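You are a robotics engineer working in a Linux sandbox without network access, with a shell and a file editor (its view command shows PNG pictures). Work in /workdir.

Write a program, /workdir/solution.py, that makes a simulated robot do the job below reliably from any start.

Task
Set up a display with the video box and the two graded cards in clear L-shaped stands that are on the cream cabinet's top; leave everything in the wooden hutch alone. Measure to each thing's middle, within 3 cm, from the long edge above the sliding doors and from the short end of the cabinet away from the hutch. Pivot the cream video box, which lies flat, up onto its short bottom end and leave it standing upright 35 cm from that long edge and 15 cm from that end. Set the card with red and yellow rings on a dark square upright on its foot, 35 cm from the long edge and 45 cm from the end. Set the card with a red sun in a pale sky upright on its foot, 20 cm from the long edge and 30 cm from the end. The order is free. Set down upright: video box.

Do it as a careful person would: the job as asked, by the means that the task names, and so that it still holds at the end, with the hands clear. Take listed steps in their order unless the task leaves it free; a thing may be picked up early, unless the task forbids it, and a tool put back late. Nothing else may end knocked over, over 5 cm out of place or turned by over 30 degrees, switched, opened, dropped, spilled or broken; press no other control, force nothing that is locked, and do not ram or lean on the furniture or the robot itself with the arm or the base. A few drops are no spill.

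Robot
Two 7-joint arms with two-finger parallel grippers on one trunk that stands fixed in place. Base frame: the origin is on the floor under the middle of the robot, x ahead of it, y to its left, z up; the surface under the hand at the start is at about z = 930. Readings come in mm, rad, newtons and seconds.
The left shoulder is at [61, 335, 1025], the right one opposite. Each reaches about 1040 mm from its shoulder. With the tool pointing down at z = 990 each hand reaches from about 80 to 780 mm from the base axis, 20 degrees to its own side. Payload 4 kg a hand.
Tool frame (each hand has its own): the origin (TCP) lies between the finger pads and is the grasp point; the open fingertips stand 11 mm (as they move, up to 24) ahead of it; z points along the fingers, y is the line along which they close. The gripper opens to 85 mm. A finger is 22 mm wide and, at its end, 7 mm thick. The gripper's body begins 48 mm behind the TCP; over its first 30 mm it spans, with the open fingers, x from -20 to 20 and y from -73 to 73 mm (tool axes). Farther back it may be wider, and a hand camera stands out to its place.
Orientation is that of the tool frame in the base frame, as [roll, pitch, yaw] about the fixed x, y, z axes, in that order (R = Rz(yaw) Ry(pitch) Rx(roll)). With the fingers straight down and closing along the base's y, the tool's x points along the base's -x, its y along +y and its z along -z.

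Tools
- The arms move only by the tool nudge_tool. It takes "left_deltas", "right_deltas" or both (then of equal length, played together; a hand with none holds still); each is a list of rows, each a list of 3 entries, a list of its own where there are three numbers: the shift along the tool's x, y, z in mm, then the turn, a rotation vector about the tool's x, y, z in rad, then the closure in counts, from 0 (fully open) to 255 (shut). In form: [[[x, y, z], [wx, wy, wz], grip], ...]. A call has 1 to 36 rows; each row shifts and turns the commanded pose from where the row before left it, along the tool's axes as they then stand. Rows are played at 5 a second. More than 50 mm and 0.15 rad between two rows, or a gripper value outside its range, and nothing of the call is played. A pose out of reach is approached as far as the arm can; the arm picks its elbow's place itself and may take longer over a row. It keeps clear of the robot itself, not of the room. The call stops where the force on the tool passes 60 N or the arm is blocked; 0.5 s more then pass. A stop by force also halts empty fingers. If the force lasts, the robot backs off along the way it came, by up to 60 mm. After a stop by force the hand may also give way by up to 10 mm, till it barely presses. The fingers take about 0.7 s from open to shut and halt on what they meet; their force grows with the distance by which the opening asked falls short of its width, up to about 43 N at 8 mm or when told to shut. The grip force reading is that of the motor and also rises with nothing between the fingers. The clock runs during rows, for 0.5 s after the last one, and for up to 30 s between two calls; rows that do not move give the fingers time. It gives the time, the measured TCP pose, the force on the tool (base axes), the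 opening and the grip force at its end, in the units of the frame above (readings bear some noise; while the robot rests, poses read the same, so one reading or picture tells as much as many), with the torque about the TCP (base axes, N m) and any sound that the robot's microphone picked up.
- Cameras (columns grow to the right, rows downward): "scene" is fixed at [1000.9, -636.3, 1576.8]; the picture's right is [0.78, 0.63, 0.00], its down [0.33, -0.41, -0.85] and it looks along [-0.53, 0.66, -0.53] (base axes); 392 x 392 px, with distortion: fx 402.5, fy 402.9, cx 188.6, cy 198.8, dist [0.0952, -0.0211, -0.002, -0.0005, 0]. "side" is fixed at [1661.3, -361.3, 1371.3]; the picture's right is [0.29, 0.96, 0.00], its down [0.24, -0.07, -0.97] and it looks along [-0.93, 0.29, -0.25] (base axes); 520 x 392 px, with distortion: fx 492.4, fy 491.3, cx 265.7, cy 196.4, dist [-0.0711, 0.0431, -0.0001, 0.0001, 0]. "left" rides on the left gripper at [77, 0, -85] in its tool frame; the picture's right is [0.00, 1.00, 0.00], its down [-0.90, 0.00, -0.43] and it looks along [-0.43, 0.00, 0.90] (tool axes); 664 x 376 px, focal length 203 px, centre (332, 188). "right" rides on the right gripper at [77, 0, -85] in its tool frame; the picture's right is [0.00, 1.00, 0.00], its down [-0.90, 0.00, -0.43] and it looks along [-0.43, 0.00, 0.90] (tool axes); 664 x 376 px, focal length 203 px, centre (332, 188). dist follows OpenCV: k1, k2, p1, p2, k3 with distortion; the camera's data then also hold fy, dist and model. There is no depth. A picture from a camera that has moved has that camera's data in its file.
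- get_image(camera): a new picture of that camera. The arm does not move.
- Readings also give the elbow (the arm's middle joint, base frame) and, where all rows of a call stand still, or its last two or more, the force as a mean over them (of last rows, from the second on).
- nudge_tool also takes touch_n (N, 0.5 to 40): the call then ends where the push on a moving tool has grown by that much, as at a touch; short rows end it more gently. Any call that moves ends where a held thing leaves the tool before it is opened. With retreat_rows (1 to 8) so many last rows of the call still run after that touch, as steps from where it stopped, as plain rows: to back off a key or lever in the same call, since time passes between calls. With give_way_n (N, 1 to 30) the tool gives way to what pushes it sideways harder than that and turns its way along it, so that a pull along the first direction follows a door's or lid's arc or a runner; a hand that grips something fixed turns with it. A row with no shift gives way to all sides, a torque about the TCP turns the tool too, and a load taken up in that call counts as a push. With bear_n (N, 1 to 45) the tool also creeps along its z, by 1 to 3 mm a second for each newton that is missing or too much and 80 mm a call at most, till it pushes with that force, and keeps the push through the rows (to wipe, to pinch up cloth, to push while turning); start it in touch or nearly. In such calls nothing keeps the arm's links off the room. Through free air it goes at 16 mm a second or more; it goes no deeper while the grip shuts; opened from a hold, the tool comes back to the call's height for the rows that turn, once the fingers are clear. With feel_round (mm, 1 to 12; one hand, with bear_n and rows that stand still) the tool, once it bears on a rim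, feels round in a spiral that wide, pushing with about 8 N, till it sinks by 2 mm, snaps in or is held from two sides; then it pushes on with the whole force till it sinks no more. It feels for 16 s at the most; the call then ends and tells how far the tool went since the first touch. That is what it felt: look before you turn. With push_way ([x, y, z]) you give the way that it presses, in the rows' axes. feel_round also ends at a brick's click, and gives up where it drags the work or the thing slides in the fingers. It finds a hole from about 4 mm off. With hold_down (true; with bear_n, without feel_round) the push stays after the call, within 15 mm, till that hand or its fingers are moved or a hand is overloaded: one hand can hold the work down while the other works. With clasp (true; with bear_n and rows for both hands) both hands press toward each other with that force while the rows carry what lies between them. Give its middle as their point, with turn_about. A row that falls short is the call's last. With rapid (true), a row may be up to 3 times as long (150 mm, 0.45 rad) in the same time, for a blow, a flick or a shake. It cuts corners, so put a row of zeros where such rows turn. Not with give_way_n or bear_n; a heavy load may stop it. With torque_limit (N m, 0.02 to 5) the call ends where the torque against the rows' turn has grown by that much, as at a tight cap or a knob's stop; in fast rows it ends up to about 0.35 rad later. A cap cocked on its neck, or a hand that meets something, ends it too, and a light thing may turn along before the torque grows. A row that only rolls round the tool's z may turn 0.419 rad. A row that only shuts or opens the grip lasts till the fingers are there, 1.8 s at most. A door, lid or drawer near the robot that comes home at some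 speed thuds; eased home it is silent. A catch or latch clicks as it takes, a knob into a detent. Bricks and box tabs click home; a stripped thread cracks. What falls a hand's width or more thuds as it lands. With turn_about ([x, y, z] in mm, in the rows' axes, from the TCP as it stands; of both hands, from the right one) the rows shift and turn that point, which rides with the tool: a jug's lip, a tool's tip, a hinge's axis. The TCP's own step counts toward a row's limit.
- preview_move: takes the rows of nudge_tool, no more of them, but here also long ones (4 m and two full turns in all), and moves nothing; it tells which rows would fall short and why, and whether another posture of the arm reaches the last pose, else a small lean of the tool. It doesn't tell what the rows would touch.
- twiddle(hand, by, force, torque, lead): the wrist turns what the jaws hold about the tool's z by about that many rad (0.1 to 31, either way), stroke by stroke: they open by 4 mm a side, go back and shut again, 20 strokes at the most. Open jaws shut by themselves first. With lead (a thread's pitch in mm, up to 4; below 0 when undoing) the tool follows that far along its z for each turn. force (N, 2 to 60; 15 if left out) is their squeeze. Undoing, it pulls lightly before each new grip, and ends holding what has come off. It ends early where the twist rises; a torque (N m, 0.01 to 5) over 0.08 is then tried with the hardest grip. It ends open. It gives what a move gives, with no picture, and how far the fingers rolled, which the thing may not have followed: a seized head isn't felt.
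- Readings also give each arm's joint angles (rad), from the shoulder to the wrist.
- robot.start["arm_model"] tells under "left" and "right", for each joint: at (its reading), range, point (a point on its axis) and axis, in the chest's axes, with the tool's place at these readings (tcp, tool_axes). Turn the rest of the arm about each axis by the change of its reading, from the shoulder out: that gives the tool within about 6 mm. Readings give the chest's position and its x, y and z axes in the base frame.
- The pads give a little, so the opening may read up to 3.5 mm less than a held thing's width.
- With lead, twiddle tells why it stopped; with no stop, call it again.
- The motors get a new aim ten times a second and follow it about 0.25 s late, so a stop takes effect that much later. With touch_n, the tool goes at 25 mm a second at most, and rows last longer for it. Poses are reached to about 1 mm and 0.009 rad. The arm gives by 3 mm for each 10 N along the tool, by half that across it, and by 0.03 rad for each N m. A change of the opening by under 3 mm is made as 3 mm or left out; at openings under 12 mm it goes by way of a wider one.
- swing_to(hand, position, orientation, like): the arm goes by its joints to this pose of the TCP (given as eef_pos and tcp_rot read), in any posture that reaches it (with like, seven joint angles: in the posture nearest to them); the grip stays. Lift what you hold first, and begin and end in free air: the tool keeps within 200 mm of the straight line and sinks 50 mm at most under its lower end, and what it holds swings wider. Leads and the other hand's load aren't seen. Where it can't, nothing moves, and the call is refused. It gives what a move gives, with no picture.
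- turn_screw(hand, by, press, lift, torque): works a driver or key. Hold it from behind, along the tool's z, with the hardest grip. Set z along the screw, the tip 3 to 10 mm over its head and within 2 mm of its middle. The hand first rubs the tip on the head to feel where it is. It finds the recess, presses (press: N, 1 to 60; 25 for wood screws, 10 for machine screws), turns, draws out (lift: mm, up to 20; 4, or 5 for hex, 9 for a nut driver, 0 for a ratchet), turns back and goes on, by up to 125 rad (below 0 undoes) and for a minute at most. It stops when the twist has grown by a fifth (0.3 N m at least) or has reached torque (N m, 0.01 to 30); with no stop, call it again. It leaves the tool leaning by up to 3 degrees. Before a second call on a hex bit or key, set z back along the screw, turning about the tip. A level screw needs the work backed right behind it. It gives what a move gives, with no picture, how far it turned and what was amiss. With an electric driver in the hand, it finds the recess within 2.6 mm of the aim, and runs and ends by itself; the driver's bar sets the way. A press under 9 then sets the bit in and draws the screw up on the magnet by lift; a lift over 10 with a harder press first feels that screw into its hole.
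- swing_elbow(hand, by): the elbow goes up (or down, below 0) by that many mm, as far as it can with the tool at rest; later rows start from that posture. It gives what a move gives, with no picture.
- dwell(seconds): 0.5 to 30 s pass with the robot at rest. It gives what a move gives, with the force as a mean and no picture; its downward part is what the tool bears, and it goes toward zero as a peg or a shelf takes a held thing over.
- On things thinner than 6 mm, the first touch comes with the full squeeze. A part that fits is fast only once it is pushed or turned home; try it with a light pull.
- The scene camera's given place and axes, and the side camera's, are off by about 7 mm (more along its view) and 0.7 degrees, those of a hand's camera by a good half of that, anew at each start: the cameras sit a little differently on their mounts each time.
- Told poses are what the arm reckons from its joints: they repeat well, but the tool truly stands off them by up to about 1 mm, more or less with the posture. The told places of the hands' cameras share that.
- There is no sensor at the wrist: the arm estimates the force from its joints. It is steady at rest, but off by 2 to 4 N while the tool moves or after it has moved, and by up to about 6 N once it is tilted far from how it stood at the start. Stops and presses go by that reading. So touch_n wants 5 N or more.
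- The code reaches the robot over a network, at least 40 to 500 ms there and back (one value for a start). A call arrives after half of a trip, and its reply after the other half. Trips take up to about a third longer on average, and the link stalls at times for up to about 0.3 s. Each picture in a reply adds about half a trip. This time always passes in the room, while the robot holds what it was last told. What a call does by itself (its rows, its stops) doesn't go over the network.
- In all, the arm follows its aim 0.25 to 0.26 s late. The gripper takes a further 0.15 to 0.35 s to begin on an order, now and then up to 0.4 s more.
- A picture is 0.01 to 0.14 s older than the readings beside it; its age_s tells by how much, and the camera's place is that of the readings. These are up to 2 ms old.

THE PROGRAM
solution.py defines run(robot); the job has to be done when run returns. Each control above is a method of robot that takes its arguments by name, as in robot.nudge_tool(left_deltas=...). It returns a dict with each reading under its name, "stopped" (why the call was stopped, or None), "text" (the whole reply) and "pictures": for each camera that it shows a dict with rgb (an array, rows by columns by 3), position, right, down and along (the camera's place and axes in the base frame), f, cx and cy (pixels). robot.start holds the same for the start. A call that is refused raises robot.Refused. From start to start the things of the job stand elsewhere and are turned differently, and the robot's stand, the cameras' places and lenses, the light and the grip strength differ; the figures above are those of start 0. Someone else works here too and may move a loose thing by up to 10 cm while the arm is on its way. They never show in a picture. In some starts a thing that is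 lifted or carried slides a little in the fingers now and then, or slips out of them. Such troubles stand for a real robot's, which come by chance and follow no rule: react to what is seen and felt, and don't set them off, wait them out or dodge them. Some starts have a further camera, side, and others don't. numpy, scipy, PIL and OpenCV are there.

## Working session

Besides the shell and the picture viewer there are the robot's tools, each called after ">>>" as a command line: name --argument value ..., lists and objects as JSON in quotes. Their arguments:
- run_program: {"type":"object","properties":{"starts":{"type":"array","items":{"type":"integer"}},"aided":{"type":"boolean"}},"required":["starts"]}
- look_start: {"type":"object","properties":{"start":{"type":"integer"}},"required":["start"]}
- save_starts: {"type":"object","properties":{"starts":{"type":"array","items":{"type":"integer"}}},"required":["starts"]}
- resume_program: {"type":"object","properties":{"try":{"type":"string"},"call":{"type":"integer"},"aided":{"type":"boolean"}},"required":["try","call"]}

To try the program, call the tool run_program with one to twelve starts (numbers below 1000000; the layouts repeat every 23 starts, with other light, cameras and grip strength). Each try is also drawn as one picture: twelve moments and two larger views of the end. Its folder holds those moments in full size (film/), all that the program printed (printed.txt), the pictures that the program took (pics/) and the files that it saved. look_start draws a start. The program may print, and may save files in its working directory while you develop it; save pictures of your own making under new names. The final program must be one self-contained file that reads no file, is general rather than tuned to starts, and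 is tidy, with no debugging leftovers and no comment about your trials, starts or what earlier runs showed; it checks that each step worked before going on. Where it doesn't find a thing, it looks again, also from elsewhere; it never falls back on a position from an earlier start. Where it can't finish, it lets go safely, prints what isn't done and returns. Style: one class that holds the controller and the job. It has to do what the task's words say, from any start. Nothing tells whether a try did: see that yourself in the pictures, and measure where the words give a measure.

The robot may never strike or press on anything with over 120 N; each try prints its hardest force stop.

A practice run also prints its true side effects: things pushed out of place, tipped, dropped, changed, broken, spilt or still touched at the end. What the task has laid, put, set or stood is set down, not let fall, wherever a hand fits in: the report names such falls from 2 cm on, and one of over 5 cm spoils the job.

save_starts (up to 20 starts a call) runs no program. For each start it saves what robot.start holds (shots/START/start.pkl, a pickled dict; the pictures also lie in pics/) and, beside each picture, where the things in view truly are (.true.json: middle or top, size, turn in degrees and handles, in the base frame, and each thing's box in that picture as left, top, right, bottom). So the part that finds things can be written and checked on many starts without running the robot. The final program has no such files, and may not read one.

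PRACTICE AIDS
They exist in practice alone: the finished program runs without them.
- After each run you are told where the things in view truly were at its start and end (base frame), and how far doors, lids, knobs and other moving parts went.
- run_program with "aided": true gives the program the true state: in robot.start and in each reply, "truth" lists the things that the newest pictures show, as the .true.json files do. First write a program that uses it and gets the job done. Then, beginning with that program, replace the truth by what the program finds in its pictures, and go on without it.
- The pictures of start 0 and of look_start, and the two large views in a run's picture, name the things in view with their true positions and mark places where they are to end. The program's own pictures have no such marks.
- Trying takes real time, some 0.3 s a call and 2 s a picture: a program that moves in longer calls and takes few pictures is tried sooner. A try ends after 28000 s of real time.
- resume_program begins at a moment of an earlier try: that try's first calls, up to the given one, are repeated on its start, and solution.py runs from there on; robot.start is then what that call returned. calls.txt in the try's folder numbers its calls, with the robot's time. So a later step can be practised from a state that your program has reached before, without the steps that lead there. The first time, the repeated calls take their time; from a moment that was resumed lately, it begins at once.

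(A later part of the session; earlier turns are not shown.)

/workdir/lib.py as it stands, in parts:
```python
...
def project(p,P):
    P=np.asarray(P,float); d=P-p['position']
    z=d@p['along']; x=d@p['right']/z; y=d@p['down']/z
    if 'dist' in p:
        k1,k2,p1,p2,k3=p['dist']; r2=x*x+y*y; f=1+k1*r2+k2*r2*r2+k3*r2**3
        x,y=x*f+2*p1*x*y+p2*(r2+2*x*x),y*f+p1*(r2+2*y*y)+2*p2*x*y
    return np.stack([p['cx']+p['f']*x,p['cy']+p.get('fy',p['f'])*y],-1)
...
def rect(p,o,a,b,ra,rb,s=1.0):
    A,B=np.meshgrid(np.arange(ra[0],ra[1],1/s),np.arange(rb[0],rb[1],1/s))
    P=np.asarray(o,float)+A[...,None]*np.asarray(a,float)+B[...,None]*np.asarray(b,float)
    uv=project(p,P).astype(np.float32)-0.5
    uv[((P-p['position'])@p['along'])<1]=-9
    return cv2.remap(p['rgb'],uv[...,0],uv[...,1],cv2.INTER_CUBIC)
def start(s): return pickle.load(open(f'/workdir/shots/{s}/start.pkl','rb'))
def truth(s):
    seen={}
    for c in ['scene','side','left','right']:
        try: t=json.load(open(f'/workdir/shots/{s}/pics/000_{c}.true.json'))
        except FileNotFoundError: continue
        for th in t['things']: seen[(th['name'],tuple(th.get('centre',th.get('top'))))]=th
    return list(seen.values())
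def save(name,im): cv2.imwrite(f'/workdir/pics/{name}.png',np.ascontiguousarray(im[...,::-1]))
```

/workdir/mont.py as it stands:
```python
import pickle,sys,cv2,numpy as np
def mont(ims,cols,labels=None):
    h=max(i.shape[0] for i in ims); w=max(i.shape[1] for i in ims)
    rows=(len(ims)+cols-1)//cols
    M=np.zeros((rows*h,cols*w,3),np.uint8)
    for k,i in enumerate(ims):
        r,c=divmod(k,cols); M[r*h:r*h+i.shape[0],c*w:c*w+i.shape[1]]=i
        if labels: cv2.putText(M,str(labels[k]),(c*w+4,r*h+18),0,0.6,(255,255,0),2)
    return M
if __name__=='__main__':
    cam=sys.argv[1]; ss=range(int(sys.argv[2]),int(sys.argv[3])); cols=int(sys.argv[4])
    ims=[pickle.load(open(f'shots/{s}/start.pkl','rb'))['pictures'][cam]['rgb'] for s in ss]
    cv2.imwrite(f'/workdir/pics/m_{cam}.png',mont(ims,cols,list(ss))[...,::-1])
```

View /workdir/pics/a.png

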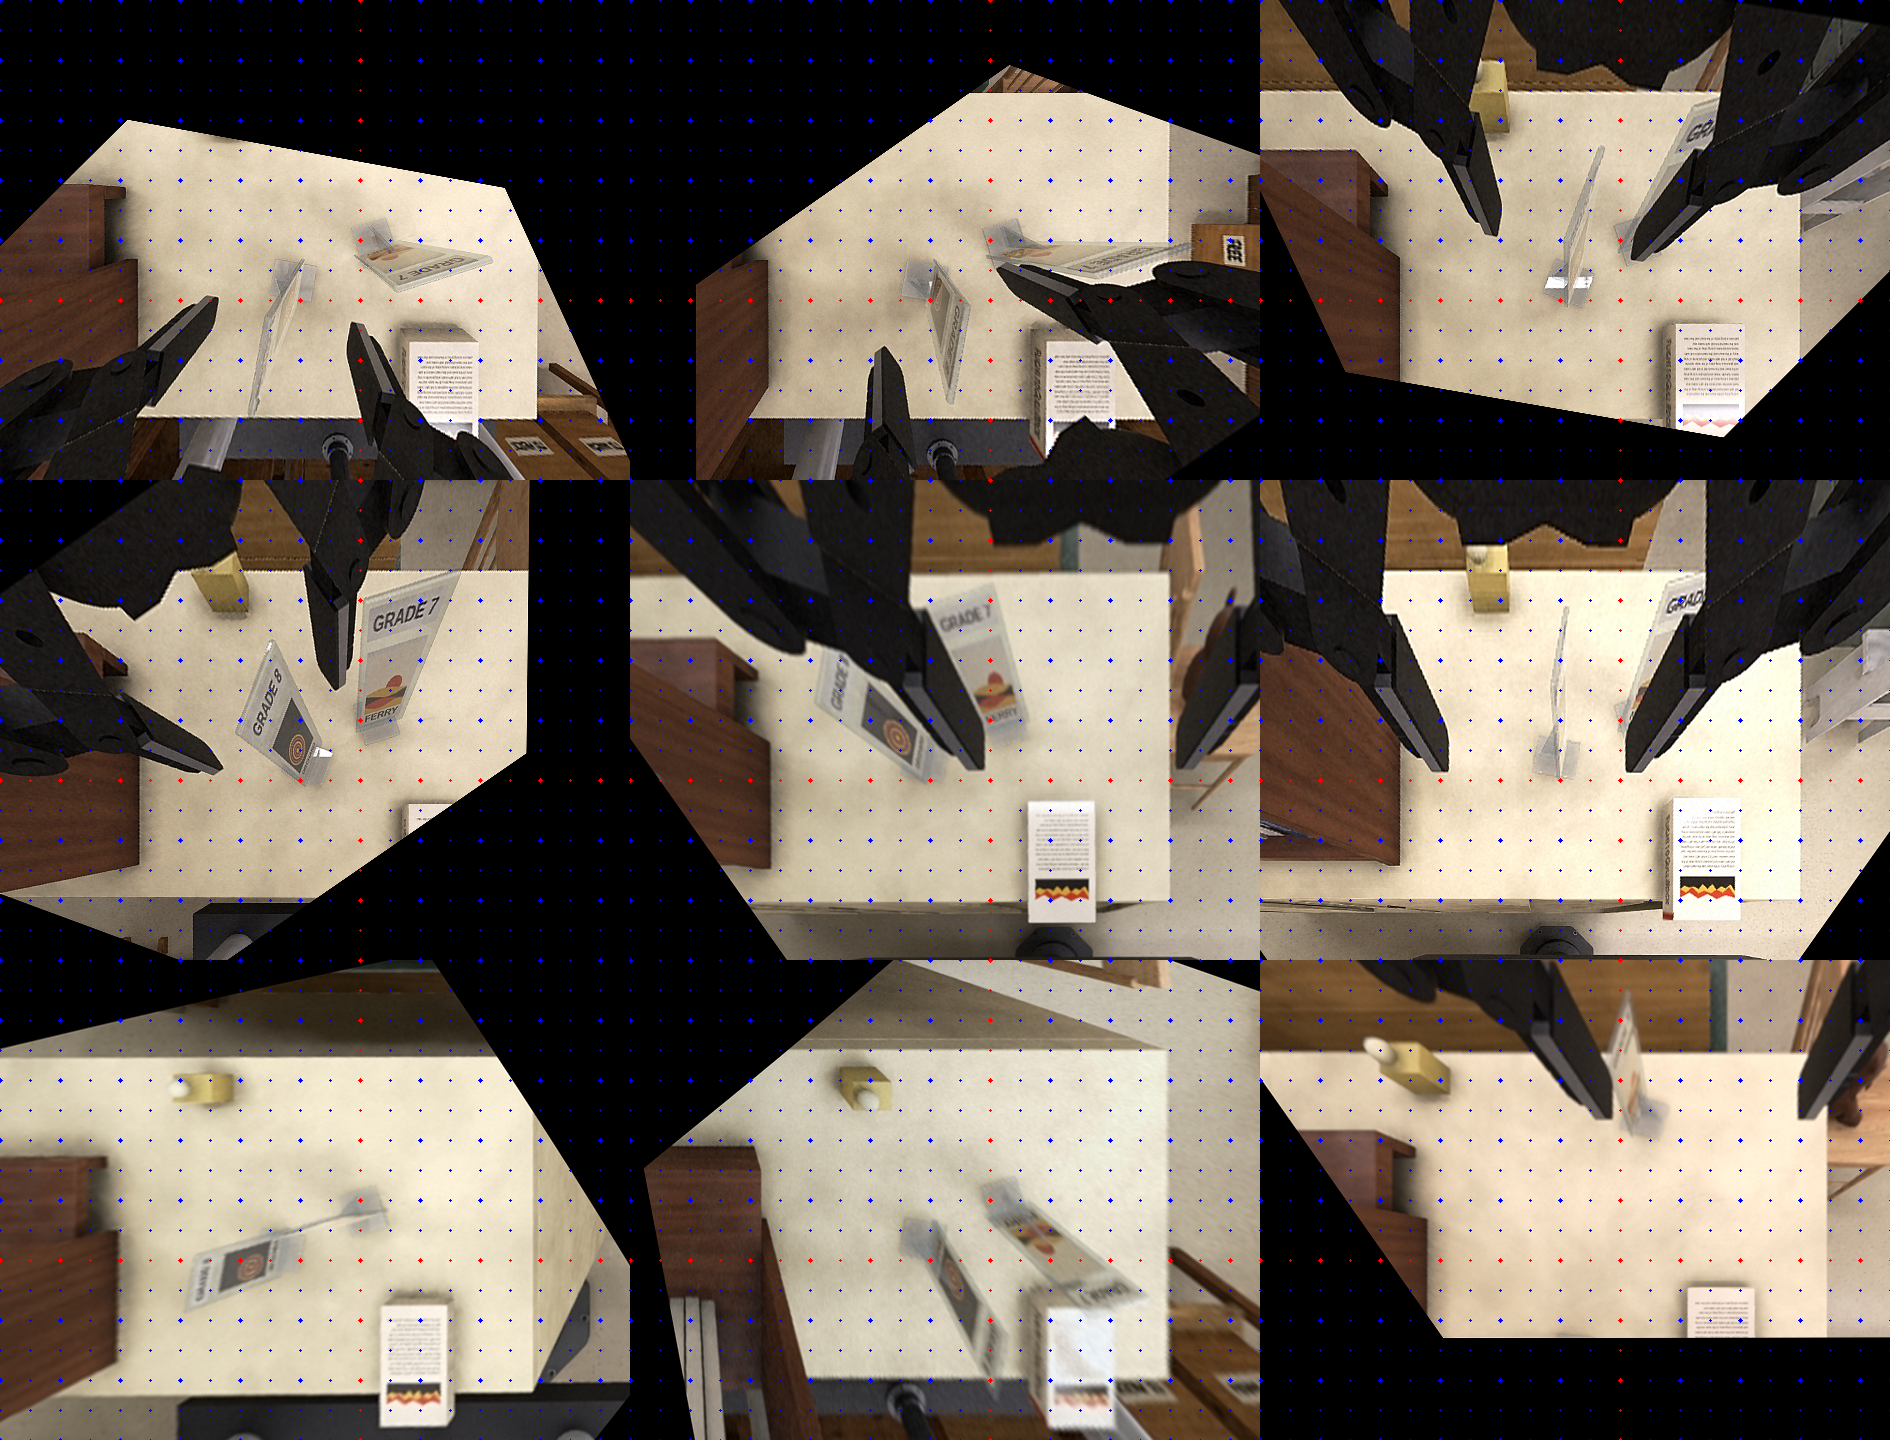

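```bash
cd /workdir; cat > geo3.py <<'E'
from lib import *
ims=[]
for s,c in [(5,'scene'),(4,'scene'),(1,'side'),(6,'side'),(8,'side'),(3,'side'),(7,'side'),(0,'side')]:
    p=start(s)['pictures'][c]; im=cv2.resize(p['rgb'],None,fx=1.2,fy=1.2,interpolation=cv2.INTER_CUBIC)
    tr=truth(s); b=[t for t in tr if t['name']=='video box'][0]; e=b['centre'][0]-60; n=b['centre'][1]-180
    def line(a,b,col):
        q=project(p,np.linspace(a,b,10))*1.2; cv2.polylines(im,[q.astype(np.int32)],False,col)
    line([-80,0,770],[-80,0,1450],(255,0,0))
    for a,b in [([-130,-410,768],[130,-410,768]),([130,-410,768],[130,410,768]),([130,410,768],[-130,410,768]),([-130,410,768],[-130,-410,768])]: line(a,b,(0,255,0))
    for x in (60,270): line([e+x,n+670,930],[e+x,n+670,1700],(0,255,255))
    for z in (975,1275,1500): line([e+270,n+690,z],[e+390,n+690,z],(255,0,255))
    ims.append(im)
save('a',mont(ims,3))
E
python3 geo3.py
```

```text
(no output)
```

View /workdir/pics/a.png

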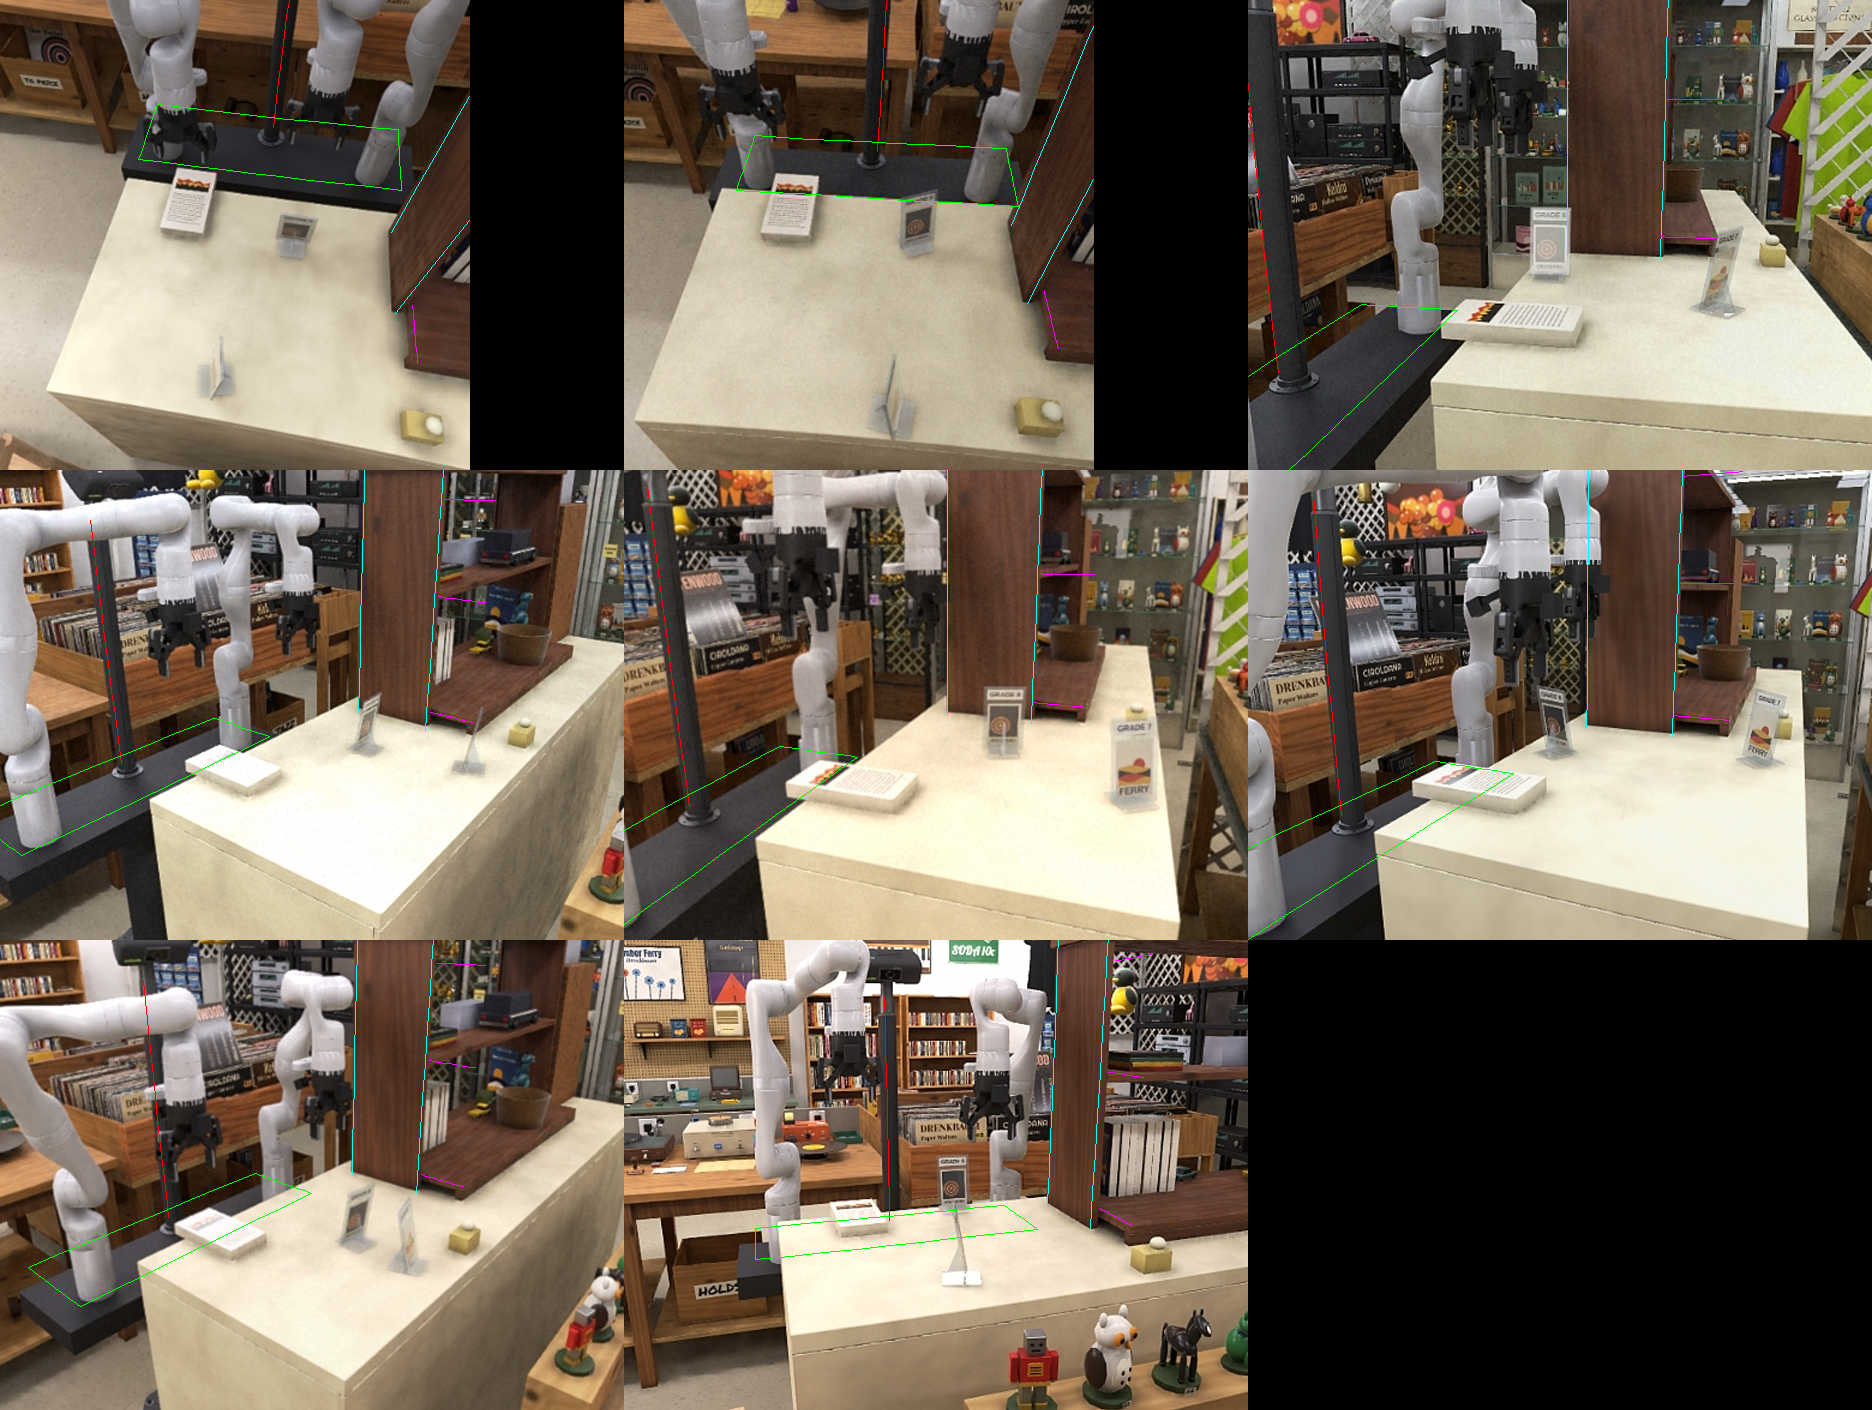

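```bash
cd /workdir; cat > kin.py <<'E'
import numpy as np
from scipy.spatial.transform import Rotation as Rot
def unit(v): v=np.asarray(v,float); return v/np.linalg.norm(v,axis=-1,keepdims=True)
class Arm:
    def __init__(s,st,hand):
        m=st['arm_model'][hand]; C=np.array(st['chest axes']).T; c=np.array(st['chest position'])
        s.at=np.array(m['at']); s.lo,s.hi=np.array(m['range']).T
        s.pt=np.array(m['point'])@C.T+c; s.ax=unit(np.array(m['axis'])@C.T)
        s.tcp=C@np.array(m['tcp'])+c; s.R=Rot.from_matrix(C@np.array(m['tool_axes']).T).as_matrix()
        s.K=np.array([np.cross(np.eye(3),a) for a in s.ax]); s.K2=s.K@s.K
    def fk(s,q):
        q=np.atleast_2d(q); n=len(q); R=np.tile(np.eye(3),(n,1,1)); t=np.zeros((n,3)); P=[];A=[]
        for j in range(7):
            P.append(R@s.pt[j]+t); A.append(R@s.ax[j])
            d=(q[:,j]-s.at[j])[:,None,None]
            R=R@(np.eye(3)+np.sin(d)*s.K[j]+(1-np.cos(d))*s.K2[j]); t=P[-1]-R@s.pt[j]
        return R@s.tcp+t,R@s.R,np.stack(P,1),np.stack(A,1)
    def ik(s,p,R,q,it=60,m=0.06):
        q=np.array(np.atleast_2d(q),float)
        for _ in range(it):
            t,M,P,A=s.fk(q)
            e=np.c_[(p-t)/300,Rot.from_matrix(R@M.transpose(0,2,1)).as_rotvec()]
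            J=np.concatenate([np.cross(A,t[:,None]-P)/300,A],2).transpose(0,2,1)
            W=np.ones_like(q)
            for k in range(2):
                Jw=J*W[:,None]
                dq=(Jw.transpose(0,2,1)@np.linalg.solve(Jw@Jw.transpose(0,2,1)+1e-3*np.eye(6),e[...,None]))[...,0]
                W=np.where(((q>=s.hi-m-1e-6)&(dq>0))|((q<=s.lo+m+1e-6)&(dq<0)),0,W)
            dq/=np.maximum(1,np.abs(dq).max(1,keepdims=True)/0.4)
            q=np.clip(q+dq,s.lo+m,s.hi-m)
        return q,np.linalg.norm(e,axis=1)*300
def frame(z,x):
    z=unit(z); x=unit(np.asarray(x,float)-z*(np.asarray(x,float)@z)); return np.c_[x,np.cross(z,x),z]
E
cat > feas.py <<'E'
from kin import *; from lib import *
st=start(0); arms={h:Arm(st,h) for h in('left','right')}
rng=np.random.default_rng(0)
def segd(P,a,b):
    a=np.array(a,float);b=np.array(b,float);t=np.clip((P-a)@(b-a)/((b-a)@(b-a)),0,1); return np.linalg.norm(P-a-t[...,None]*(b-a),axis=-1)
def boxd(P,lo,hi): return np.linalg.norm(np.maximum(np.maximum(np.array(lo)-P,P-np.array(hi)),0),axis=-1)
def clear(arm,q,e,n):
    t,M,P,A=arm.fk(q); u=np.linspace(0,1,8)[None,:,None]
    up=P[:,None,1]*(1-u)+P[:,None,3]*u; fo=P[:,None,3]*(1-u)+P[:,None,5]*u; to=P[:,None,5]*(1-u)+(t-M[:,:,2]*100)[:,None]*u
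    al=np.concatenate([up,fo,to],1)
    d=[segd(al,[-60,0,740],[-60,0,1500]).min(1)-25-48, boxd(al,[e,n,0],[e+550,2000,930]).min(1)-48, boxd(al,[e+60,n+670,0],[e+390,2000,1700]).min(1)-48,boxd(al,[-130,-450,0],[140,450,740]).min(1)-48]
    for y in(-330,330): d.append(segd(np.concatenate([fo[:,3:],to],1),[60,y,740],[60,y,1025]).min(1)-50-48)
    return np.min(d,0)
for e,n in[(300,-350),(300,-300),(350,-350),(350,-300),(400,-300),(400,-250)]:
  for h in arms:
    for pitch in(0,15,30):
      out=''
      for a in range(-80,81,10):
        ar=np.radians(a); z=np.array([np.cos(ar),np.sin(ar),0]); y=np.array([0,0,1.]); 
        R=np.c_[np.cross(y,z),y,z]; R=Rot.from_rotvec([0,np.radians(pitch),0]).as_matrix()@R
        p=np.array([e-27,n+180-np.clip(a/45,-1,1)*40,943])
        Rs=np.array([R,R@np.diag([-1,-1,1])]*60)
        q,err=arms[h].ik(p,Rs,rng.uniform(arms[h].lo,arms[h].hi,(120,7)),it=40)
        c=clear(arms[h],q,e,n); ok=err<1
        out+='%5s'%(int(c[ok].max()) if ok.any() else '-')
      print(e,n,h[0],'%2d'%pitch,out)
print(' '*13,''.join('%5d'%a for a in range(-80,81,10)))
E
time python3 feas.py
```

```text
300 -350 l  0     -    -    -    -   42   -6  -10   36   62   14  -37  -88    -    -    -    -    -
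300 -350 l 15     -    -    -    -   49    2   -3   41   62   12  -39  -88    -    -    -    -    -
300 -350 l 30     -    -    -    -   58   28   20   54   66   17  -30  -60    -    -    -    -    -
300 -350 r  0    -1   14   30   44   42   -6  -10   38    -    -    -    -    -    -    -    -   -1
300 -350 r 15     0   15   31   45   49    2   -3    -    -    -    -    -    -    -    -    -    0
300 -350 r 30     0   16   31   46   58   28   20    -    -    -    -    -    -    -    -    -    0
300 -300 l  0     -    -    -    -    -   16  -30   -8   42   63   10  -45  -92    -    -    -    -
300 -300 l 15     -    -    -    -    -   23  -20   -3   48   61    6  -49  -89    -    -    -    -
300 -300 l 30     -    -    -    -    -   45    8   16   63   65   11  -39  -60    -    -    -    -
300 -300 r  0    -1   14   30   44   56   16  -30   -8    -    -    -    -    -    -    -    -    -
300 -300 r 15     0   15   31   45   58   23  -20   -3    -    -    -    -    -    -    -    -    -
300 -300 r 30     0   16   31   46   58   45    8   16    -    -    -    -    -    -    -    -    -
350 -350 l  0    -1    -    -    -   56   42   30   59   62    5  -52  -76    -    -    -    -    -
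350 -350 l 15     0    -    -    -   58   51   39   66   62    4  -57  -76    -    -    -    -    -
350 -350 l 30     0    -    -    -   58   68   66   80   73   21  -23  -33    -    -    -    -    -
350 -350 r  0    -1   14   30   44   56   42   30    -    -    -    -    -    -    -    -    -   -1
350 -350 r 15     0   15   31   45   58   51   39    -    -    -    -    -    -    -    -    -    0
350 -350 r 30     0   16   31   46   58   68   66    -    -    -    -    -    -    -    -    -    0
350 -300 l  0     -    -    -    -    -   57   19   24   67   55   -7  -68  -75    -    -    -    -
350 -300 l 15     -    -    -    -    -   65   29   32   73   52   -9  -68  -64    -    -    -    -
350 -300 l 30     -    -    -    -    -   68   58   59   81   65    9  -30  -25    -    -    -    -
350 -300 r  0    -1   14   30   44   56   57   19   24    -    -    -    -    -    -    -    -   -1
350 -300 r 15     0   15   31   45   58   65   29   32    -    -    -    -    -    -    -    -    0
350 -300 r 30     0   16   31   46   58   68   58   59    -    -    -    -    -    -    -    -    0
400 -300 l  0    -1  -40    -    -    -   66   69   67   79   49   -8  -44  -28    -    -    -    -
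400 -300 l 15     0    -    -    -    -   68   75   77   81   50   -5  -36  -17    -    -    -    -
400 -300 l 30     0  -36    -    -    -   68   75   80   81   72   25    2   18    -    -    -    -
400 -300 r  0    -1   14   30   44   56   66   69   67    -    -    -    -    -    -    -   14   -1
400 -300 r 15     0   15   31   45   58   68   75   77    -    -    -    -    -    -    -    -    0
400 -300 r 30     0   16   31   46   58   68   75   80    -    -    -    -    -    -    -   16    0
400 -250 l  0    -1    -    -    -    -    -   73   55   69   78   40   -7  -17    2    -    -    -
400 -250 l 15     0    -    -    -    -    -   75   65   78   80   42   -2  -10   12    -    -    -
400 -250 l 30     0    -    -    -    -    -   75   80   81   80   64   26   18   36    -    -    -
400 -250 r  0     -   14   30   44   56   66   73   55   69    -    -    -    -    -    -    -   -1
400 -250 r 15     -   15   31   45   58   68   75   65   78    -    -    -    -    -    -    -    0
400 -250 r 30     -   16   31   46   58   68   75   80   81    -    -    -    -    -    -    -    0
                -80  -70  -60  -50  -40  -30  -20  -10    0   10   20   30   40   50   60   70   80
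real	0m30.082s
user	0m29.957s
sys	0m0.118s
```

```bash
cd /workdir; cat > solution.py <<'E'
import numpy as np, pickle, sys
sys.path.insert(0,'/workdir')
from scipy.spatial.transform import Rotation as Rot
E
sed -n '3,$p' kin.py >> solution.py; cat >> solution.py <<'E'
def run(robot):
    st=dict(robot.start); log=[]
    arms={h:Arm(st,h) for h in('left','right')}
    def pose(h): return np.array(st[h+'_eef_pos']),Rot.from_euler('xyz',st[h+'_tcp_rot']).as_matrix()
    def line(h,p1,R1,grip=0):
        p,R=pose(h); w=Rot.from_matrix(R.T@R1).as_rotvec(); n=int(max(np.linalg.norm(p1-p)/30,np.linalg.norm(w)/.1))+1
        rows=[]; d=(np.array(p1)-p)/n; path=[]
        for i in range(n):
            rows.append([(R.T@d).tolist(),(w/n).tolist(),grip]); R=R@Rot.from_rotvec(w/n).as_matrix(); p=p+d; path.append((p,R))
        q0=st[h+'_joint angles']; t0=st['clock']
        r=robot.nudge_tool(**{h+'_deltas':rows}); st.update(r)
        q=np.array([q0])
        for p,R in path: q,e=arms[h].ik(p,R[None],q,it=5,m=0.02)
        print('line',h,n,r['stopped'],round(st['clock']-t0,1),'perr',np.round(pose(h)[0]-p1,1),'\n  q0  ',q0,'\n  real',st[h+'_joint angles'],st[h+'_elbow'],'\n  pred',np.round(q[0],3).tolist(),np.round(arms[h].fk(q)[2][0,3]),e.round(1), 'fk err',np.round(arms[h].fk(st[h+'_joint angles'])[0][0]-pose(h)[0],1))
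        log.append((h,q0,path,st[h+'_joint angles']))
        ex=[l for l in r['text'].split('\n') if not l.startswith(('left_','right_','chest','clock'))]; print('  ',ex)
    def swing(h,q):
        t,M,_,_=arms[h].fk(q); t0=st['clock']; q0=np.array(st[h+'_joint angles'])
        try: r=robot.swing_to(hand=h,position=t[0].tolist(),orientation=Rot.from_matrix(M[0]).as_euler('xyz').tolist(),like=list(map(float,q)))
        except robot.Refused as e: print('refused',e); return
        st.update(r); print('swing',h,round(st['clock']-t0,1),'dq',np.abs(q0-q).max().round(2),'\n  want',np.round(q,3).tolist(),'\n  real',st[h+'_joint angles'],[l for l in r['text'].split('\n') if not l.startswith(('left_','right_','chest','clock'))])
    def sw(h,p,R,seed):
        q,e=arms[h].ik(np.array(p,float),R[None],seed); print('ik',e.round(1)); swing(h,q[0])
    D=frame([0,0,-1],[-1,0,0])
    line('left',np.array([330,230,1180.]),D)
    line('left',np.array([150,560,1180.]),frame([0,0,-1],[-.2,-1,0]))
    line('right',np.array([500,-300,1150.]),D)
    line('right',np.array([700,-100,1150.]),frame([.7,.2,-1],[-1,0,0]))
    line('right',np.array([700,50,1150.]),frame([.7,.7,-1],[-1,0,0]))
    line('right',np.array([500,-100,1150.]),frame([0,.7,-1],[0,-1,0]))
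    line('right',np.array([400,-200,1150.]),D)
    line('right',np.array([400,-200,1150.]),D)
    sw('right',[400,-200,1150],D,[-0.6,0.6,-1.2,1.3,.5,1.6,2.6])
    line('right',np.array([400,-200,1150.]),D)
    line('right',np.array([420,-200,1150.]),D)
    line('right',np.array([550,-100,1150.]),frame([.3,0,-1],[-1,0,0]))
    sw('right',[400,-200,1150],D,[1.3,0.6,1.2,1.3,-.5,1.6,2.6])
    line('right',np.array([420,-200,1150.]),D)
    line('right',np.array([550,-100,1150.]),frame([.3,0,-1],[-1,0,0]))
    for g in (60,100,140,180,220,240,255,200,100,0):
        t0=st['clock']; r=robot.nudge_tool(right_deltas=[[[0,0,0],[0,0,0],g]]); st.update(r); print(g,r['right_grip_width'],r['right_finger_force'],round(r['clock']-t0,1))
    pickle.dump(log,open('log.pkl','wb'))
E
```

```text
(no output)
```

>>> run_program --starts '[6]'

```text
start 6: the program ran to its end; ended at 54 s after 25 calls; force stops 0; side effects: none; picture: runs/005_start6/film.png
truly, at the start (base frame, mm): video box middle [460.0, -70.0, 943.0], turned -90.0 degrees; cream cabinet top top [675.0, 30.0, 930.0], turned -90.0 degrees; graded trading card middle [619.0, 212.0, 999.0], turned -87.0 degrees; graded trading card middle [856.0, 265.0, 999.0], turned -72.0 degrees; paperback book middle [538.0, 523.0, 1064.0], turned 0.0 degrees; paperback book middle [543.0, 546.0, 1064.0], turned 0.0 degrees; paperback book middle [542.0, 569.0, 1064.0], turned 0.0 degrees; paperback book middle [536.0, 593.0, 1064.0], turned 0.0 degrees; paperback book middle [539.0, 618.0, 1064.0], turned 0.0 degrees; compact disc case middle [560.0, 600.0, 1280.0], turned -91.0 degrees; compact disc case middle [560.0, 600.0, 1291.0], turned -87.0 degrees; paperback book middle [537.0, 641.0, 1064.0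], turned 0.0 degrees; compact disc case middle [560.0, 600.0, 1301.0], turned -92.0 degrees; compact disc case middle [560.0, 600.0, 1311.0], turned -93.0 degrees; paperback book middle [540.0, 666.0, 1064.0], turned 0.0 degrees
truly, at the end (base frame, mm): video box middle [460.0, -70.0, 943.0], turned -90.0 degrees; cream cabinet top top [675.0, 30.0, 930.0], turned -90.0 degrees; graded trading card middle [619.0, 212.0, 999.0], turned -87.0 degrees; graded trading card middle [856.0, 265.0, 999.0], turned -72.0 degrees; paperback book middle [536.0, 593.0, 1064.0], turned 0.0 degrees; paperback book middle [538.0, 523.0, 1064.0], turned 0.0 degrees; paperback book middle [542.0, 569.0, 1064.0], turned 0.0 degrees; paperback book middle [543.0, 546.0, 1064.0], turned 0.0 degrees; paperback book middle [539.0, 618.0, 1064.0], turned 0.0 degrees; paperback book middle [537.0, 641.0, 1064.0], turned 0.0 degrees; paperback book middle [540.0, 666.0, 1064.0], turned 0.0 degrees; compact disc case middle [560.0, 600.0, 1280.0], turned -91.0 degrees; compact disc case middle [560.0, 600.0, 1291.0], turned -87.0 degrees; paperback book middle [542.0, 689.0, 1064.0], turned 0.0 degrees; compact disc case middle [560.0, 600.0, 1301.0], turned -92.0 degrees; compact disc case middle [560.0, 600.0, 1311.0], turned -93.0 degrees
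2.084] [256.2, -465.9, 1371.8] 
  pred [-0.551, 0.615, -1.756, 1.371, 0.629, 1.84, 2.088] [ 255. -465. 1372.] [0.] fk err [-0.3 -0.5  0. ]
   ["right joints allow a turn about the tool's z of: [5.76, -1.222]"]
ik [0.]
swing right 2.2 dq 0.43 
  want [-0.558, 0.34, -1.326, 1.371, 0.332, 1.679, 2.425] 
  real [-0.553, 0.337, -1.316, 1.372, 0.325, 1.677, 2.428] []
line right 1 None 1.0 perr [ 0.6 -0.4  0.7] 
  q0   [-0.553, 0.337, -1.316, 1.372, 0.325, 1.677, 2.428] 
  real [-0.553, 0.339, -1.316, 1.367, 0.326, 1.681, 2.431] [168.9, -409.1, 1424.1] 
  pred [-0.556, 0.336, -1.317, 1.371, 0.327, 1.677, 2.431] [ 167. -409. 1424.] [0.] fk err [-0.6  0.7 -0.2]
   ["right joints allow a turn about the tool's z of: [5.76, -1.222]"]
line right 1 None 1.3 perr [-0.2 -0.1 -0.5] 
  q0   [-0.553, 0.339, -1.316, 1.367, 0.326, 1.681, 2.431] 
  real [-0.497, 0.38, -1.285, 1.325, 0.37, 1.691, 2.429] [188.1, -410.8, 1418.0] 
  pred [-0.488, 0.386, -1.279, 1.317, 0.372, 1.699, 2.421] [ 190. -410. 1417.] [0.] fk err [-0.5  0.1  0.3]
   ["right joints allow a turn about the tool's z of: [5.76, -1.047]"]
line right 6 None 2.2 perr [ 0.2  0.4 -0.1] 
  q0   [-0.497, 0.38, -1.285, 1.325, 0.37, 1.691, 2.429] 
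  real [-0.024, 0.543, -1.079, 1.093, 0.709, 1.564, 2.26] [273.1, -343.9, 1388.1] 
  pred [-0.031, 0.547, -1.093, 1.093, 0.716, 1.567, 2.263] [ 274. -345. 1387.] [0.] fk err [-0.4  0.3  0.2]
   ["right joints allow a turn about the tool's z of: [5.76, -0.873]"]
ik [0.]
swing right 6.5 dq 2.25 
  want [1.302, 0.184, 1.174, 1.424, -0.17, 1.645, 2.994] 
  real [1.222, 0.159, 1.049, 1.422, -0.138, 1.639, 2.955] []
line right 1 None 1.0 perr [ 1.   0.  -0.9] 
  q0   [1.222, 0.159, 1.049, 1.422, -0.138, 1.639, 2.955] 
  real [1.129, 0.23, 1.044, 1.367, -0.199, 1.658, 3.028] [111.0, -241.9, 1432.9] 
  pred [1.144, 0.229, 1.06, 1.368, -0.2, 1.658, 3.029] [ 109. -242. 1433.] [0.] fk err [-0.3 -0.   0. ]
   ["right joints allow a turn about the tool's z of: [6.283, 0.0]"]
line right 6 None 2.1 perr [0.1 0.5 0.8] 
  q0   [1.129, 0.23, 1.044, 1.367, -0.199, 1.658, 3.028] 
  real [1.061, 0.447, 0.953, 1.138, -0.3, 1.436, 2.923] [158.0, -171.0, 1402.1] 
  pred [1.084, 0.461, 1.012, 1.142, -0.337, 1.443, 2.954] [ 157. -164. 1399.] [0.] fk err [-0.1  0.3  0.1]
   ["right joints allow a turn about the tool's z of: [6.283, -0.175]"]
60 65.2 0.1 1.6
100 52.4 0.1 1.6
140 38.0 0.1 1.5
180 25.2 0.0 1.4
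220 11.2 0.0 1.4
240 4.4 0.0 1.2
255 0.0 33.0 1.3
200 18.0 0.0 1.4
100 52.0 0.0 1.6
0 84.8 0.0 1.6
```

```bash
cd /workdir; cat runs/005*/printed.txt
```

```text
line left 3 None 1.4 perr [-0.6 -0.2  0.3] 
  q0   [-0.079, 0.061, -0.335, 1.529, 0.019, 1.557, 2.885] 
  real [-0.045, -0.051, -0.365, 1.475, -0.017, 1.714, 2.819] [36.2, 334.9, 1445.0] 
  pred [-0.048, -0.048, -0.368, 1.473, -0.018, 1.713, 2.82] [  37.  335. 1445.] [0.] fk err [-0.4  0.5 -0. ]
   ["left joints allow a turn about the tool's z of: [0.175, -5.934]"]
line left 14 None 3.7 perr [0.7 0.6 0.8] 
  q0   [-0.045, -0.051, -0.365, 1.475, -0.017, 1.714, 2.819] 
  real [-0.567, -0.188, 0.483, 1.574, 0.087, 1.735, 2.822] [-7.0, 294.1, 1438.9] 
  pred [-0.6, -0.189, 0.457, 1.579, 0.084, 1.732, 2.832] [  -7.  292. 1439.] [0.] fk err [0.2 0.3 0. ]
   ["left joints allow a turn about the tool's z of: [1.047, -6.109]"]
line right 9 None 2.7 perr [-0.9  0.2  0.4] 
  q0   [0.641, 0.155, -0.002, 1.306, 0.0, 1.679, 2.499] 
  real [0.031, 0.311, -0.052, 1.15, 0.014, 1.681, 3.063] [188.9, -331.0, 1425.0] 
  pred [-0.044, 0.318, -0.168, 1.147, 0.053, 1.681, 3.031] [ 190. -341. 1425.] [0.] fk err [0.1 0.4 0.2]
   ["right joints allow a turn about the tool's z of: [6.283, 0.0]"]
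line right 10 None 3.6 perr [ 0.6 -0.3  0. ] 
  q0   [0.031, 0.311, -0.052, 1.15, 0.014, 1.681, 3.063] 
  real [0.318, 0.456, -0.087, 1.127, 0.127, 0.932, 2.653] [237.0, -277.8, 1403.1] 
  pred [0.332, 0.455, -0.061, 1.125, 0.106, 0.937, 2.667] [ 236. -275. 1403.] [0.] fk err [0.  0.6 0.2]
   ["right joints allow a turn about the tool's z of: [6.283, -0.524]"]
line right 6 None 2.0 perr [ 0.6 -0.3 -0.1] 
  q0   [0.318, 0.456, -0.087, 1.127, 0.127, 0.932, 2.653] 
  real [0.323, 0.571, -0.22, 1.044, -0.15, 0.798, 2.576] [275.8, -264.0, 1379.0] 
  pred [0.314, 0.57, -0.236, 1.048, -0.137, 0.792, 2.568] [ 276. -265. 1380.] [0.] fk err [-0.8  0.7 -0.5]
   ["right joints allow a turn about the tool's z of: [6.109, -1.047]"]
line right 17 None 5.0 perr [32.6 26.1 -1. ] 
  q0   [0.323, 0.571, -0.22, 1.044, -0.15, 0.798, 2.576] 
  real [-0.087, 1.395, -2.714, 1.321, 1.573, 2.047, 3.061] [471.2, -383.1, 1101.1] 
  pred [-0.171, 1.372, -2.67, 1.506, 1.378, 2.022, 3.034] [ 463. -417. 1111.] [48.4] fk err [ 0.2  0.  -0.4]
   ['right hand out of reach, approached as far as the arm can: row 15 (row 15: joint 6, 7 at its end (1 is at the shoulder); short by 12.0 mm and 0.087 rad)', "right joints allow a turn about the tool's z of: [6.283, 0.0]"]
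line right 15 None 3.9 perr [-1.4  0.4  1.3] 
  q0   [-0.087, 1.395, -2.714, 1.321, 1.573, 2.047, 3.061] 
  real [-0.553, 0.611, -1.758, 1.37, 0.623, 1.841, 2.082] [254.0, -464.9, 1372.7] 
  pred [-0.439, 0.813, -2.007, 1.373, 0.821, 2.022, 1.851] [ 327. -471. 1318.] [0.] fk err [-0.5  0.4  0.1]
   ["right joints allow a turn about the tool's z of: [5.76, -1.222]"]
line right 1 None 1.0 perr [ 0.2 -0.1 -0.9] 
  q0   [-0.553, 0.611, -1.758, 1.37, 0.623, 1.841, 2.082] 
  real [-0.552, 0.616, -1.754, 1.372, 0.627, 1.84, 2.084] [256.2, -465.9, 1371.8] 
  pred [-0.551, 0.615, -1.756, 1.371, 0.629, 1.84, 2.088] [ 255. -465. 1372.] [0.] fk err [-0.3 -0.5  0. ]
   ["right joints allow a turn about the tool's z of: [5.76, -1.222]"]
ik [0.]
swing right 2.2 dq 0.43 
  want [-0.558, 0.34, -1.326, 1.371, 0.332, 1.679, 2.425] 
  real [-0.553, 0.337, -1.316, 1.372, 0.325, 1.677, 2.428] []
line right 1 None 1.0 perr [ 0.6 -0.4  0.7] 
  q0   [-0.553, 0.337, -1.316, 1.372, 0.325, 1.677, 2.428] 
  real [-0.553, 0.339, -1.316, 1.367, 0.326, 1.681, 2.431] [168.9, -409.1, 1424.1] 
  pred [-0.556, 0.336, -1.317, 1.371, 0.327, 1.677, 2.431] [ 167. -409. 1424.] [0.] fk err [-0.6  0.7 -0.2]
   ["right joints allow a turn about the tool's z of: [5.76, -1.222]"]
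line right 1 None 1.3 perr [-0.2 -0.1 -0.5] 
  q0   [-0.553, 0.339, -1.316, 1.367, 0.326, 1.681, 2.431] 
  real [-0.497, 0.38, -1.285, 1.325, 0.37, 1.691, 2.429] [188.1, -410.8, 1418.0] 
  pred [-0.488, 0.386, -1.279, 1.317, 0.372, 1.699, 2.421] [ 190. -410. 1417.] [0.] fk err [-0.5  0.1  0.3]
   ["right joints allow a turn about the tool's z of: [5.76, -1.047]"]
line right 6 None 2.2 perr [ 0.2  0.4 -0.1] 
  q0   [-0.497, 0.38, -1.285, 1.325, 0.37, 1.691, 2.429] 
  real [-0.024, 0.543, -1.079, 1.093, 0.709, 1.564, 2.26] [273.1, -343.9, 1388.1] 
  pred [-0.031, 0.547, -1.093, 1.093, 0.716, 1.567, 2.263] [ 274. -345. 1387.] [0.] fk err [-0.4  0.3  0.2]
   ["right joints allow a turn about the tool's z of: [5.76, -0.873]"]
ik [0.]
swing right 6.5 dq 2.25 
  want [1.302, 0.184, 1.174, 1.424, -0.17, 1.645, 2.994] 
  real [1.222, 0.159, 1.049, 1.422, -0.138, 1.639, 2.955] []
line right 1 None 1.0 perr [ 1.   0.  -0.9] 
  q0   [1.222, 0.159, 1.049, 1.422, -0.138, 1.639, 2.955] 
  real [1.129, 0.23, 1.044, 1.367, -0.199, 1.658, 3.028] [111.0, -241.9, 1432.9] 
  pred [1.144, 0.229, 1.06, 1.368, -0.2, 1.658, 3.029] [ 109. -242. 1433.] [0.] fk err [-0.3 -0.   0. ]
   ["right joints allow a turn about the tool's z of: [6.283, 0.0]"]
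line right 6 None 2.1 perr [0.1 0.5 0.8] 
  q0   [1.129, 0.23, 1.044, 1.367, -0.199, 1.658, 3.028] 
  real [1.061, 0.447, 0.953, 1.138, -0.3, 1.436, 2.923] [158.0, -171.0, 1402.1] 
  pred [1.084, 0.461, 1.012, 1.142, -0.337, 1.443, 2.954] [ 157. -164. 1399.] [0.] fk err [-0.1  0.3  0.1]
   ["right joints allow a turn about the tool's z of: [6.283, -0.175]"]
60 65.2 0.1 1.6
100 52.4 0.1 1.6
140 38.0 0.1 1.5
180 25.2 0.0 1.4
220 11.2 0.0 1.4
240 4.4 0.0 1.2
255 0.0 33.0 1.3
200 18.0 0.0 1.4
100 52.0 0.0 1.6
0 84.8 0.0 1.6
```

```bash
cd /workdir; cat > solution.py <<'E'
import numpy as np, pickle, sys
from scipy.spatial.transform import Rotation as Rot
E
sed -n '3,$p' kin.py >> solution.py; cat >> solution.py <<'E'
def run(robot):
    st=dict(robot.start); log=[]
    def go(h,p,R):
        st.update(robot.swing_to(hand=h,position=list(p),orientation=Rot.from_matrix(R).as_euler('xyz').tolist()))
    go('right',[380,-250,1180],frame([0,0,-1],[-1,0,0]))
    go('left',[330,130,1260],frame([0.1,-1,0.25],[0,0,1]))
    for x,g in (([-1,0,0],0),([-1,0,0],200),([0,1,0],0),([0,1,0],170),([0,-1,0],170),([1,0,0],255)):
        go('right',[380,-250,1180],frame([0,0,-1],x))
        st.update(robot.nudge_tool(right_deltas=[[[0,0,0],[0,0,0],g]]))
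        log.append((dict(st),robot.get_image(camera='left')['pictures']['left'],robot.get_image(camera='right')['pictures']['right']))
    pickle.dump(log,open('log.pkl','wb'))
E
```

```text
(no output)
```

>>> run_program --starts '[6]'

```text
start 6: the program crashed; ended at 5 s after 2 calls; force stops 0; side effects: none; picture: runs/006_start6/film.png
truly, at the start (base frame, mm): video box middle [460.0, -70.0, 943.0], turned -90.0 degrees; cream cabinet top top [675.0, 30.0, 930.0], turned -90.0 degrees; graded trading card middle [619.0, 212.0, 999.0], turned -87.0 degrees; graded trading card middle [856.0, 265.0, 999.0], turned -72.0 degrees; paperback book middle [538.0, 523.0, 1064.0], turned 0.0 degrees; paperback book middle [543.0, 546.0, 1064.0], turned 0.0 degrees; paperback book middle [542.0, 569.0, 1064.0], turned 0.0 degrees; paperback book middle [536.0, 593.0, 1064.0], turned 0.0 degrees; paperback book middle [539.0, 618.0, 1064.0], turned 0.0 degrees; compact disc case middle [560.0, 600.0, 1280.0], turned -91.0 degrees; compact disc case middle [560.0, 600.0, 1291.0], turned -87.0 degrees; paperback book middle [537.0, 641.0, 1064.0], turned 0.0 degrees; compact disc case middle [560.0, 600.0, 1301.0], turned -92.0 degrees; compact disc case middle [560.0, 600.0, 1311.0], turned -93.0 degrees; paperback book middle [540.0, 666.0, 1064.0], turned 0.0 degrees
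truly, at the end (base frame, mm): video box middle [460.0, -70.0, 943.0], turned -90.0 degrees; cream cabinet top top [675.0, 30.0, 930.0], turned -90.0 degrees; graded trading card middle [619.0, 212.0, 999.0], turned -87.0 degrees; graded trading card middle [856.0, 265.0, 999.0], turned -72.0 degrees; paperback book middle [538.0, 523.0, 1064.0], turned 0.0 degrees; paperback book middle [543.0, 546.0, 1064.0], turned 0.0 degrees; paperback book middle [542.0, 569.0, 1064.0], turned 0.0 degrees; paperback book middle [536.0, 593.0, 1064.0], turned 0.0 degrees; paperback book middle [539.0, 618.0, 1064.0], turned 0.0 degrees; compact disc case middle [560.0, 600.0, 1280.0], turned -91.0 degrees; compact disc case middle [560.0, 600.0, 1291.0], turned -87.0 degrees; paperback book middle [537.0, 641.0, 1064.0], turned 0.0 degrees; compact disc case middle [560.0, 600.0, 1301.0], turned -92.0 degrees; compact disc case middle [560.0, 600.0, 1311.0], turned -93.0 degrees; paperback book middle [540.0, 666.0, 1064.0], turned 0.0 degrees
Traceback (most recent call last):
  File "solution.py", line 39, in run
    go('left',[330,130,1260],frame([0.1,-1,0.25],[0,0,1]))
    ~~^^^^^^^^^^^^^^^^^^^^^^^^^^^^^^^^^^^^^^^^^^^^^^^^^^^^
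  File "solution.py", line 37, in go
    st.update(robot.swing_to(hand=h,position=list(p),orientation=Rot.from_matrix(R).as_euler('xyz').tolist()))
              ~~~~~~~~~~~~~~^^^^^^^^^^^^^^^^^^^^^^^^^^^^^^^^^^^^^^^^^^^^^^^^^^^^^^^^^^^^^^^^^^^^^^^^^^^^^^^^^
Refused: it found no way there; nothing moved
```

```bash
cd /workdir; cat > geo4.py <<'E'
from lib import *; from kin import *
import glob
L=pickle.load(open(glob.glob('runs/006*/log.pkl')[0],'rb'))
ims=[]
for k,(st,p,_) in enumerate(L):
    o=np.array(st['right_eef_pos']); R=Rot.from_euler('xyz',st['right_tcp_rot']).as_matrix()
    a=R[:,0] if abs(R[0,0])>.5 else R[:,1]
    im=rect(p,o,a,R[:,2],(-150,150),(-380,50),2).copy()
    for x in range(-140,141,20):
        for z in range(-360,41,20): cv2.circle(im,((x+150)*2,(z+380)*2),1 if(x%100 or z%100) else 3,(255,0,0) if x==0 or z==0 else (0,255,255),-1)
    ims.append(im)
save('a',mont([ims[i] for i in(0,2,3)],3))
save('b',mont([l[2]['rgb'] for l in L],3))
E
python3 geo4.py
```

```text
Traceback (most recent call last):
  File "/workdir/geo4.py", line 3, in <module>
    L=pickle.load(open(glob.glob('runs/006*/log.pkl')[0],'rb'))
                       ~~~~~~~~~~~~~~~~~~~~~~~~~~~~~~^^^
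IndexError: list index out of range
```

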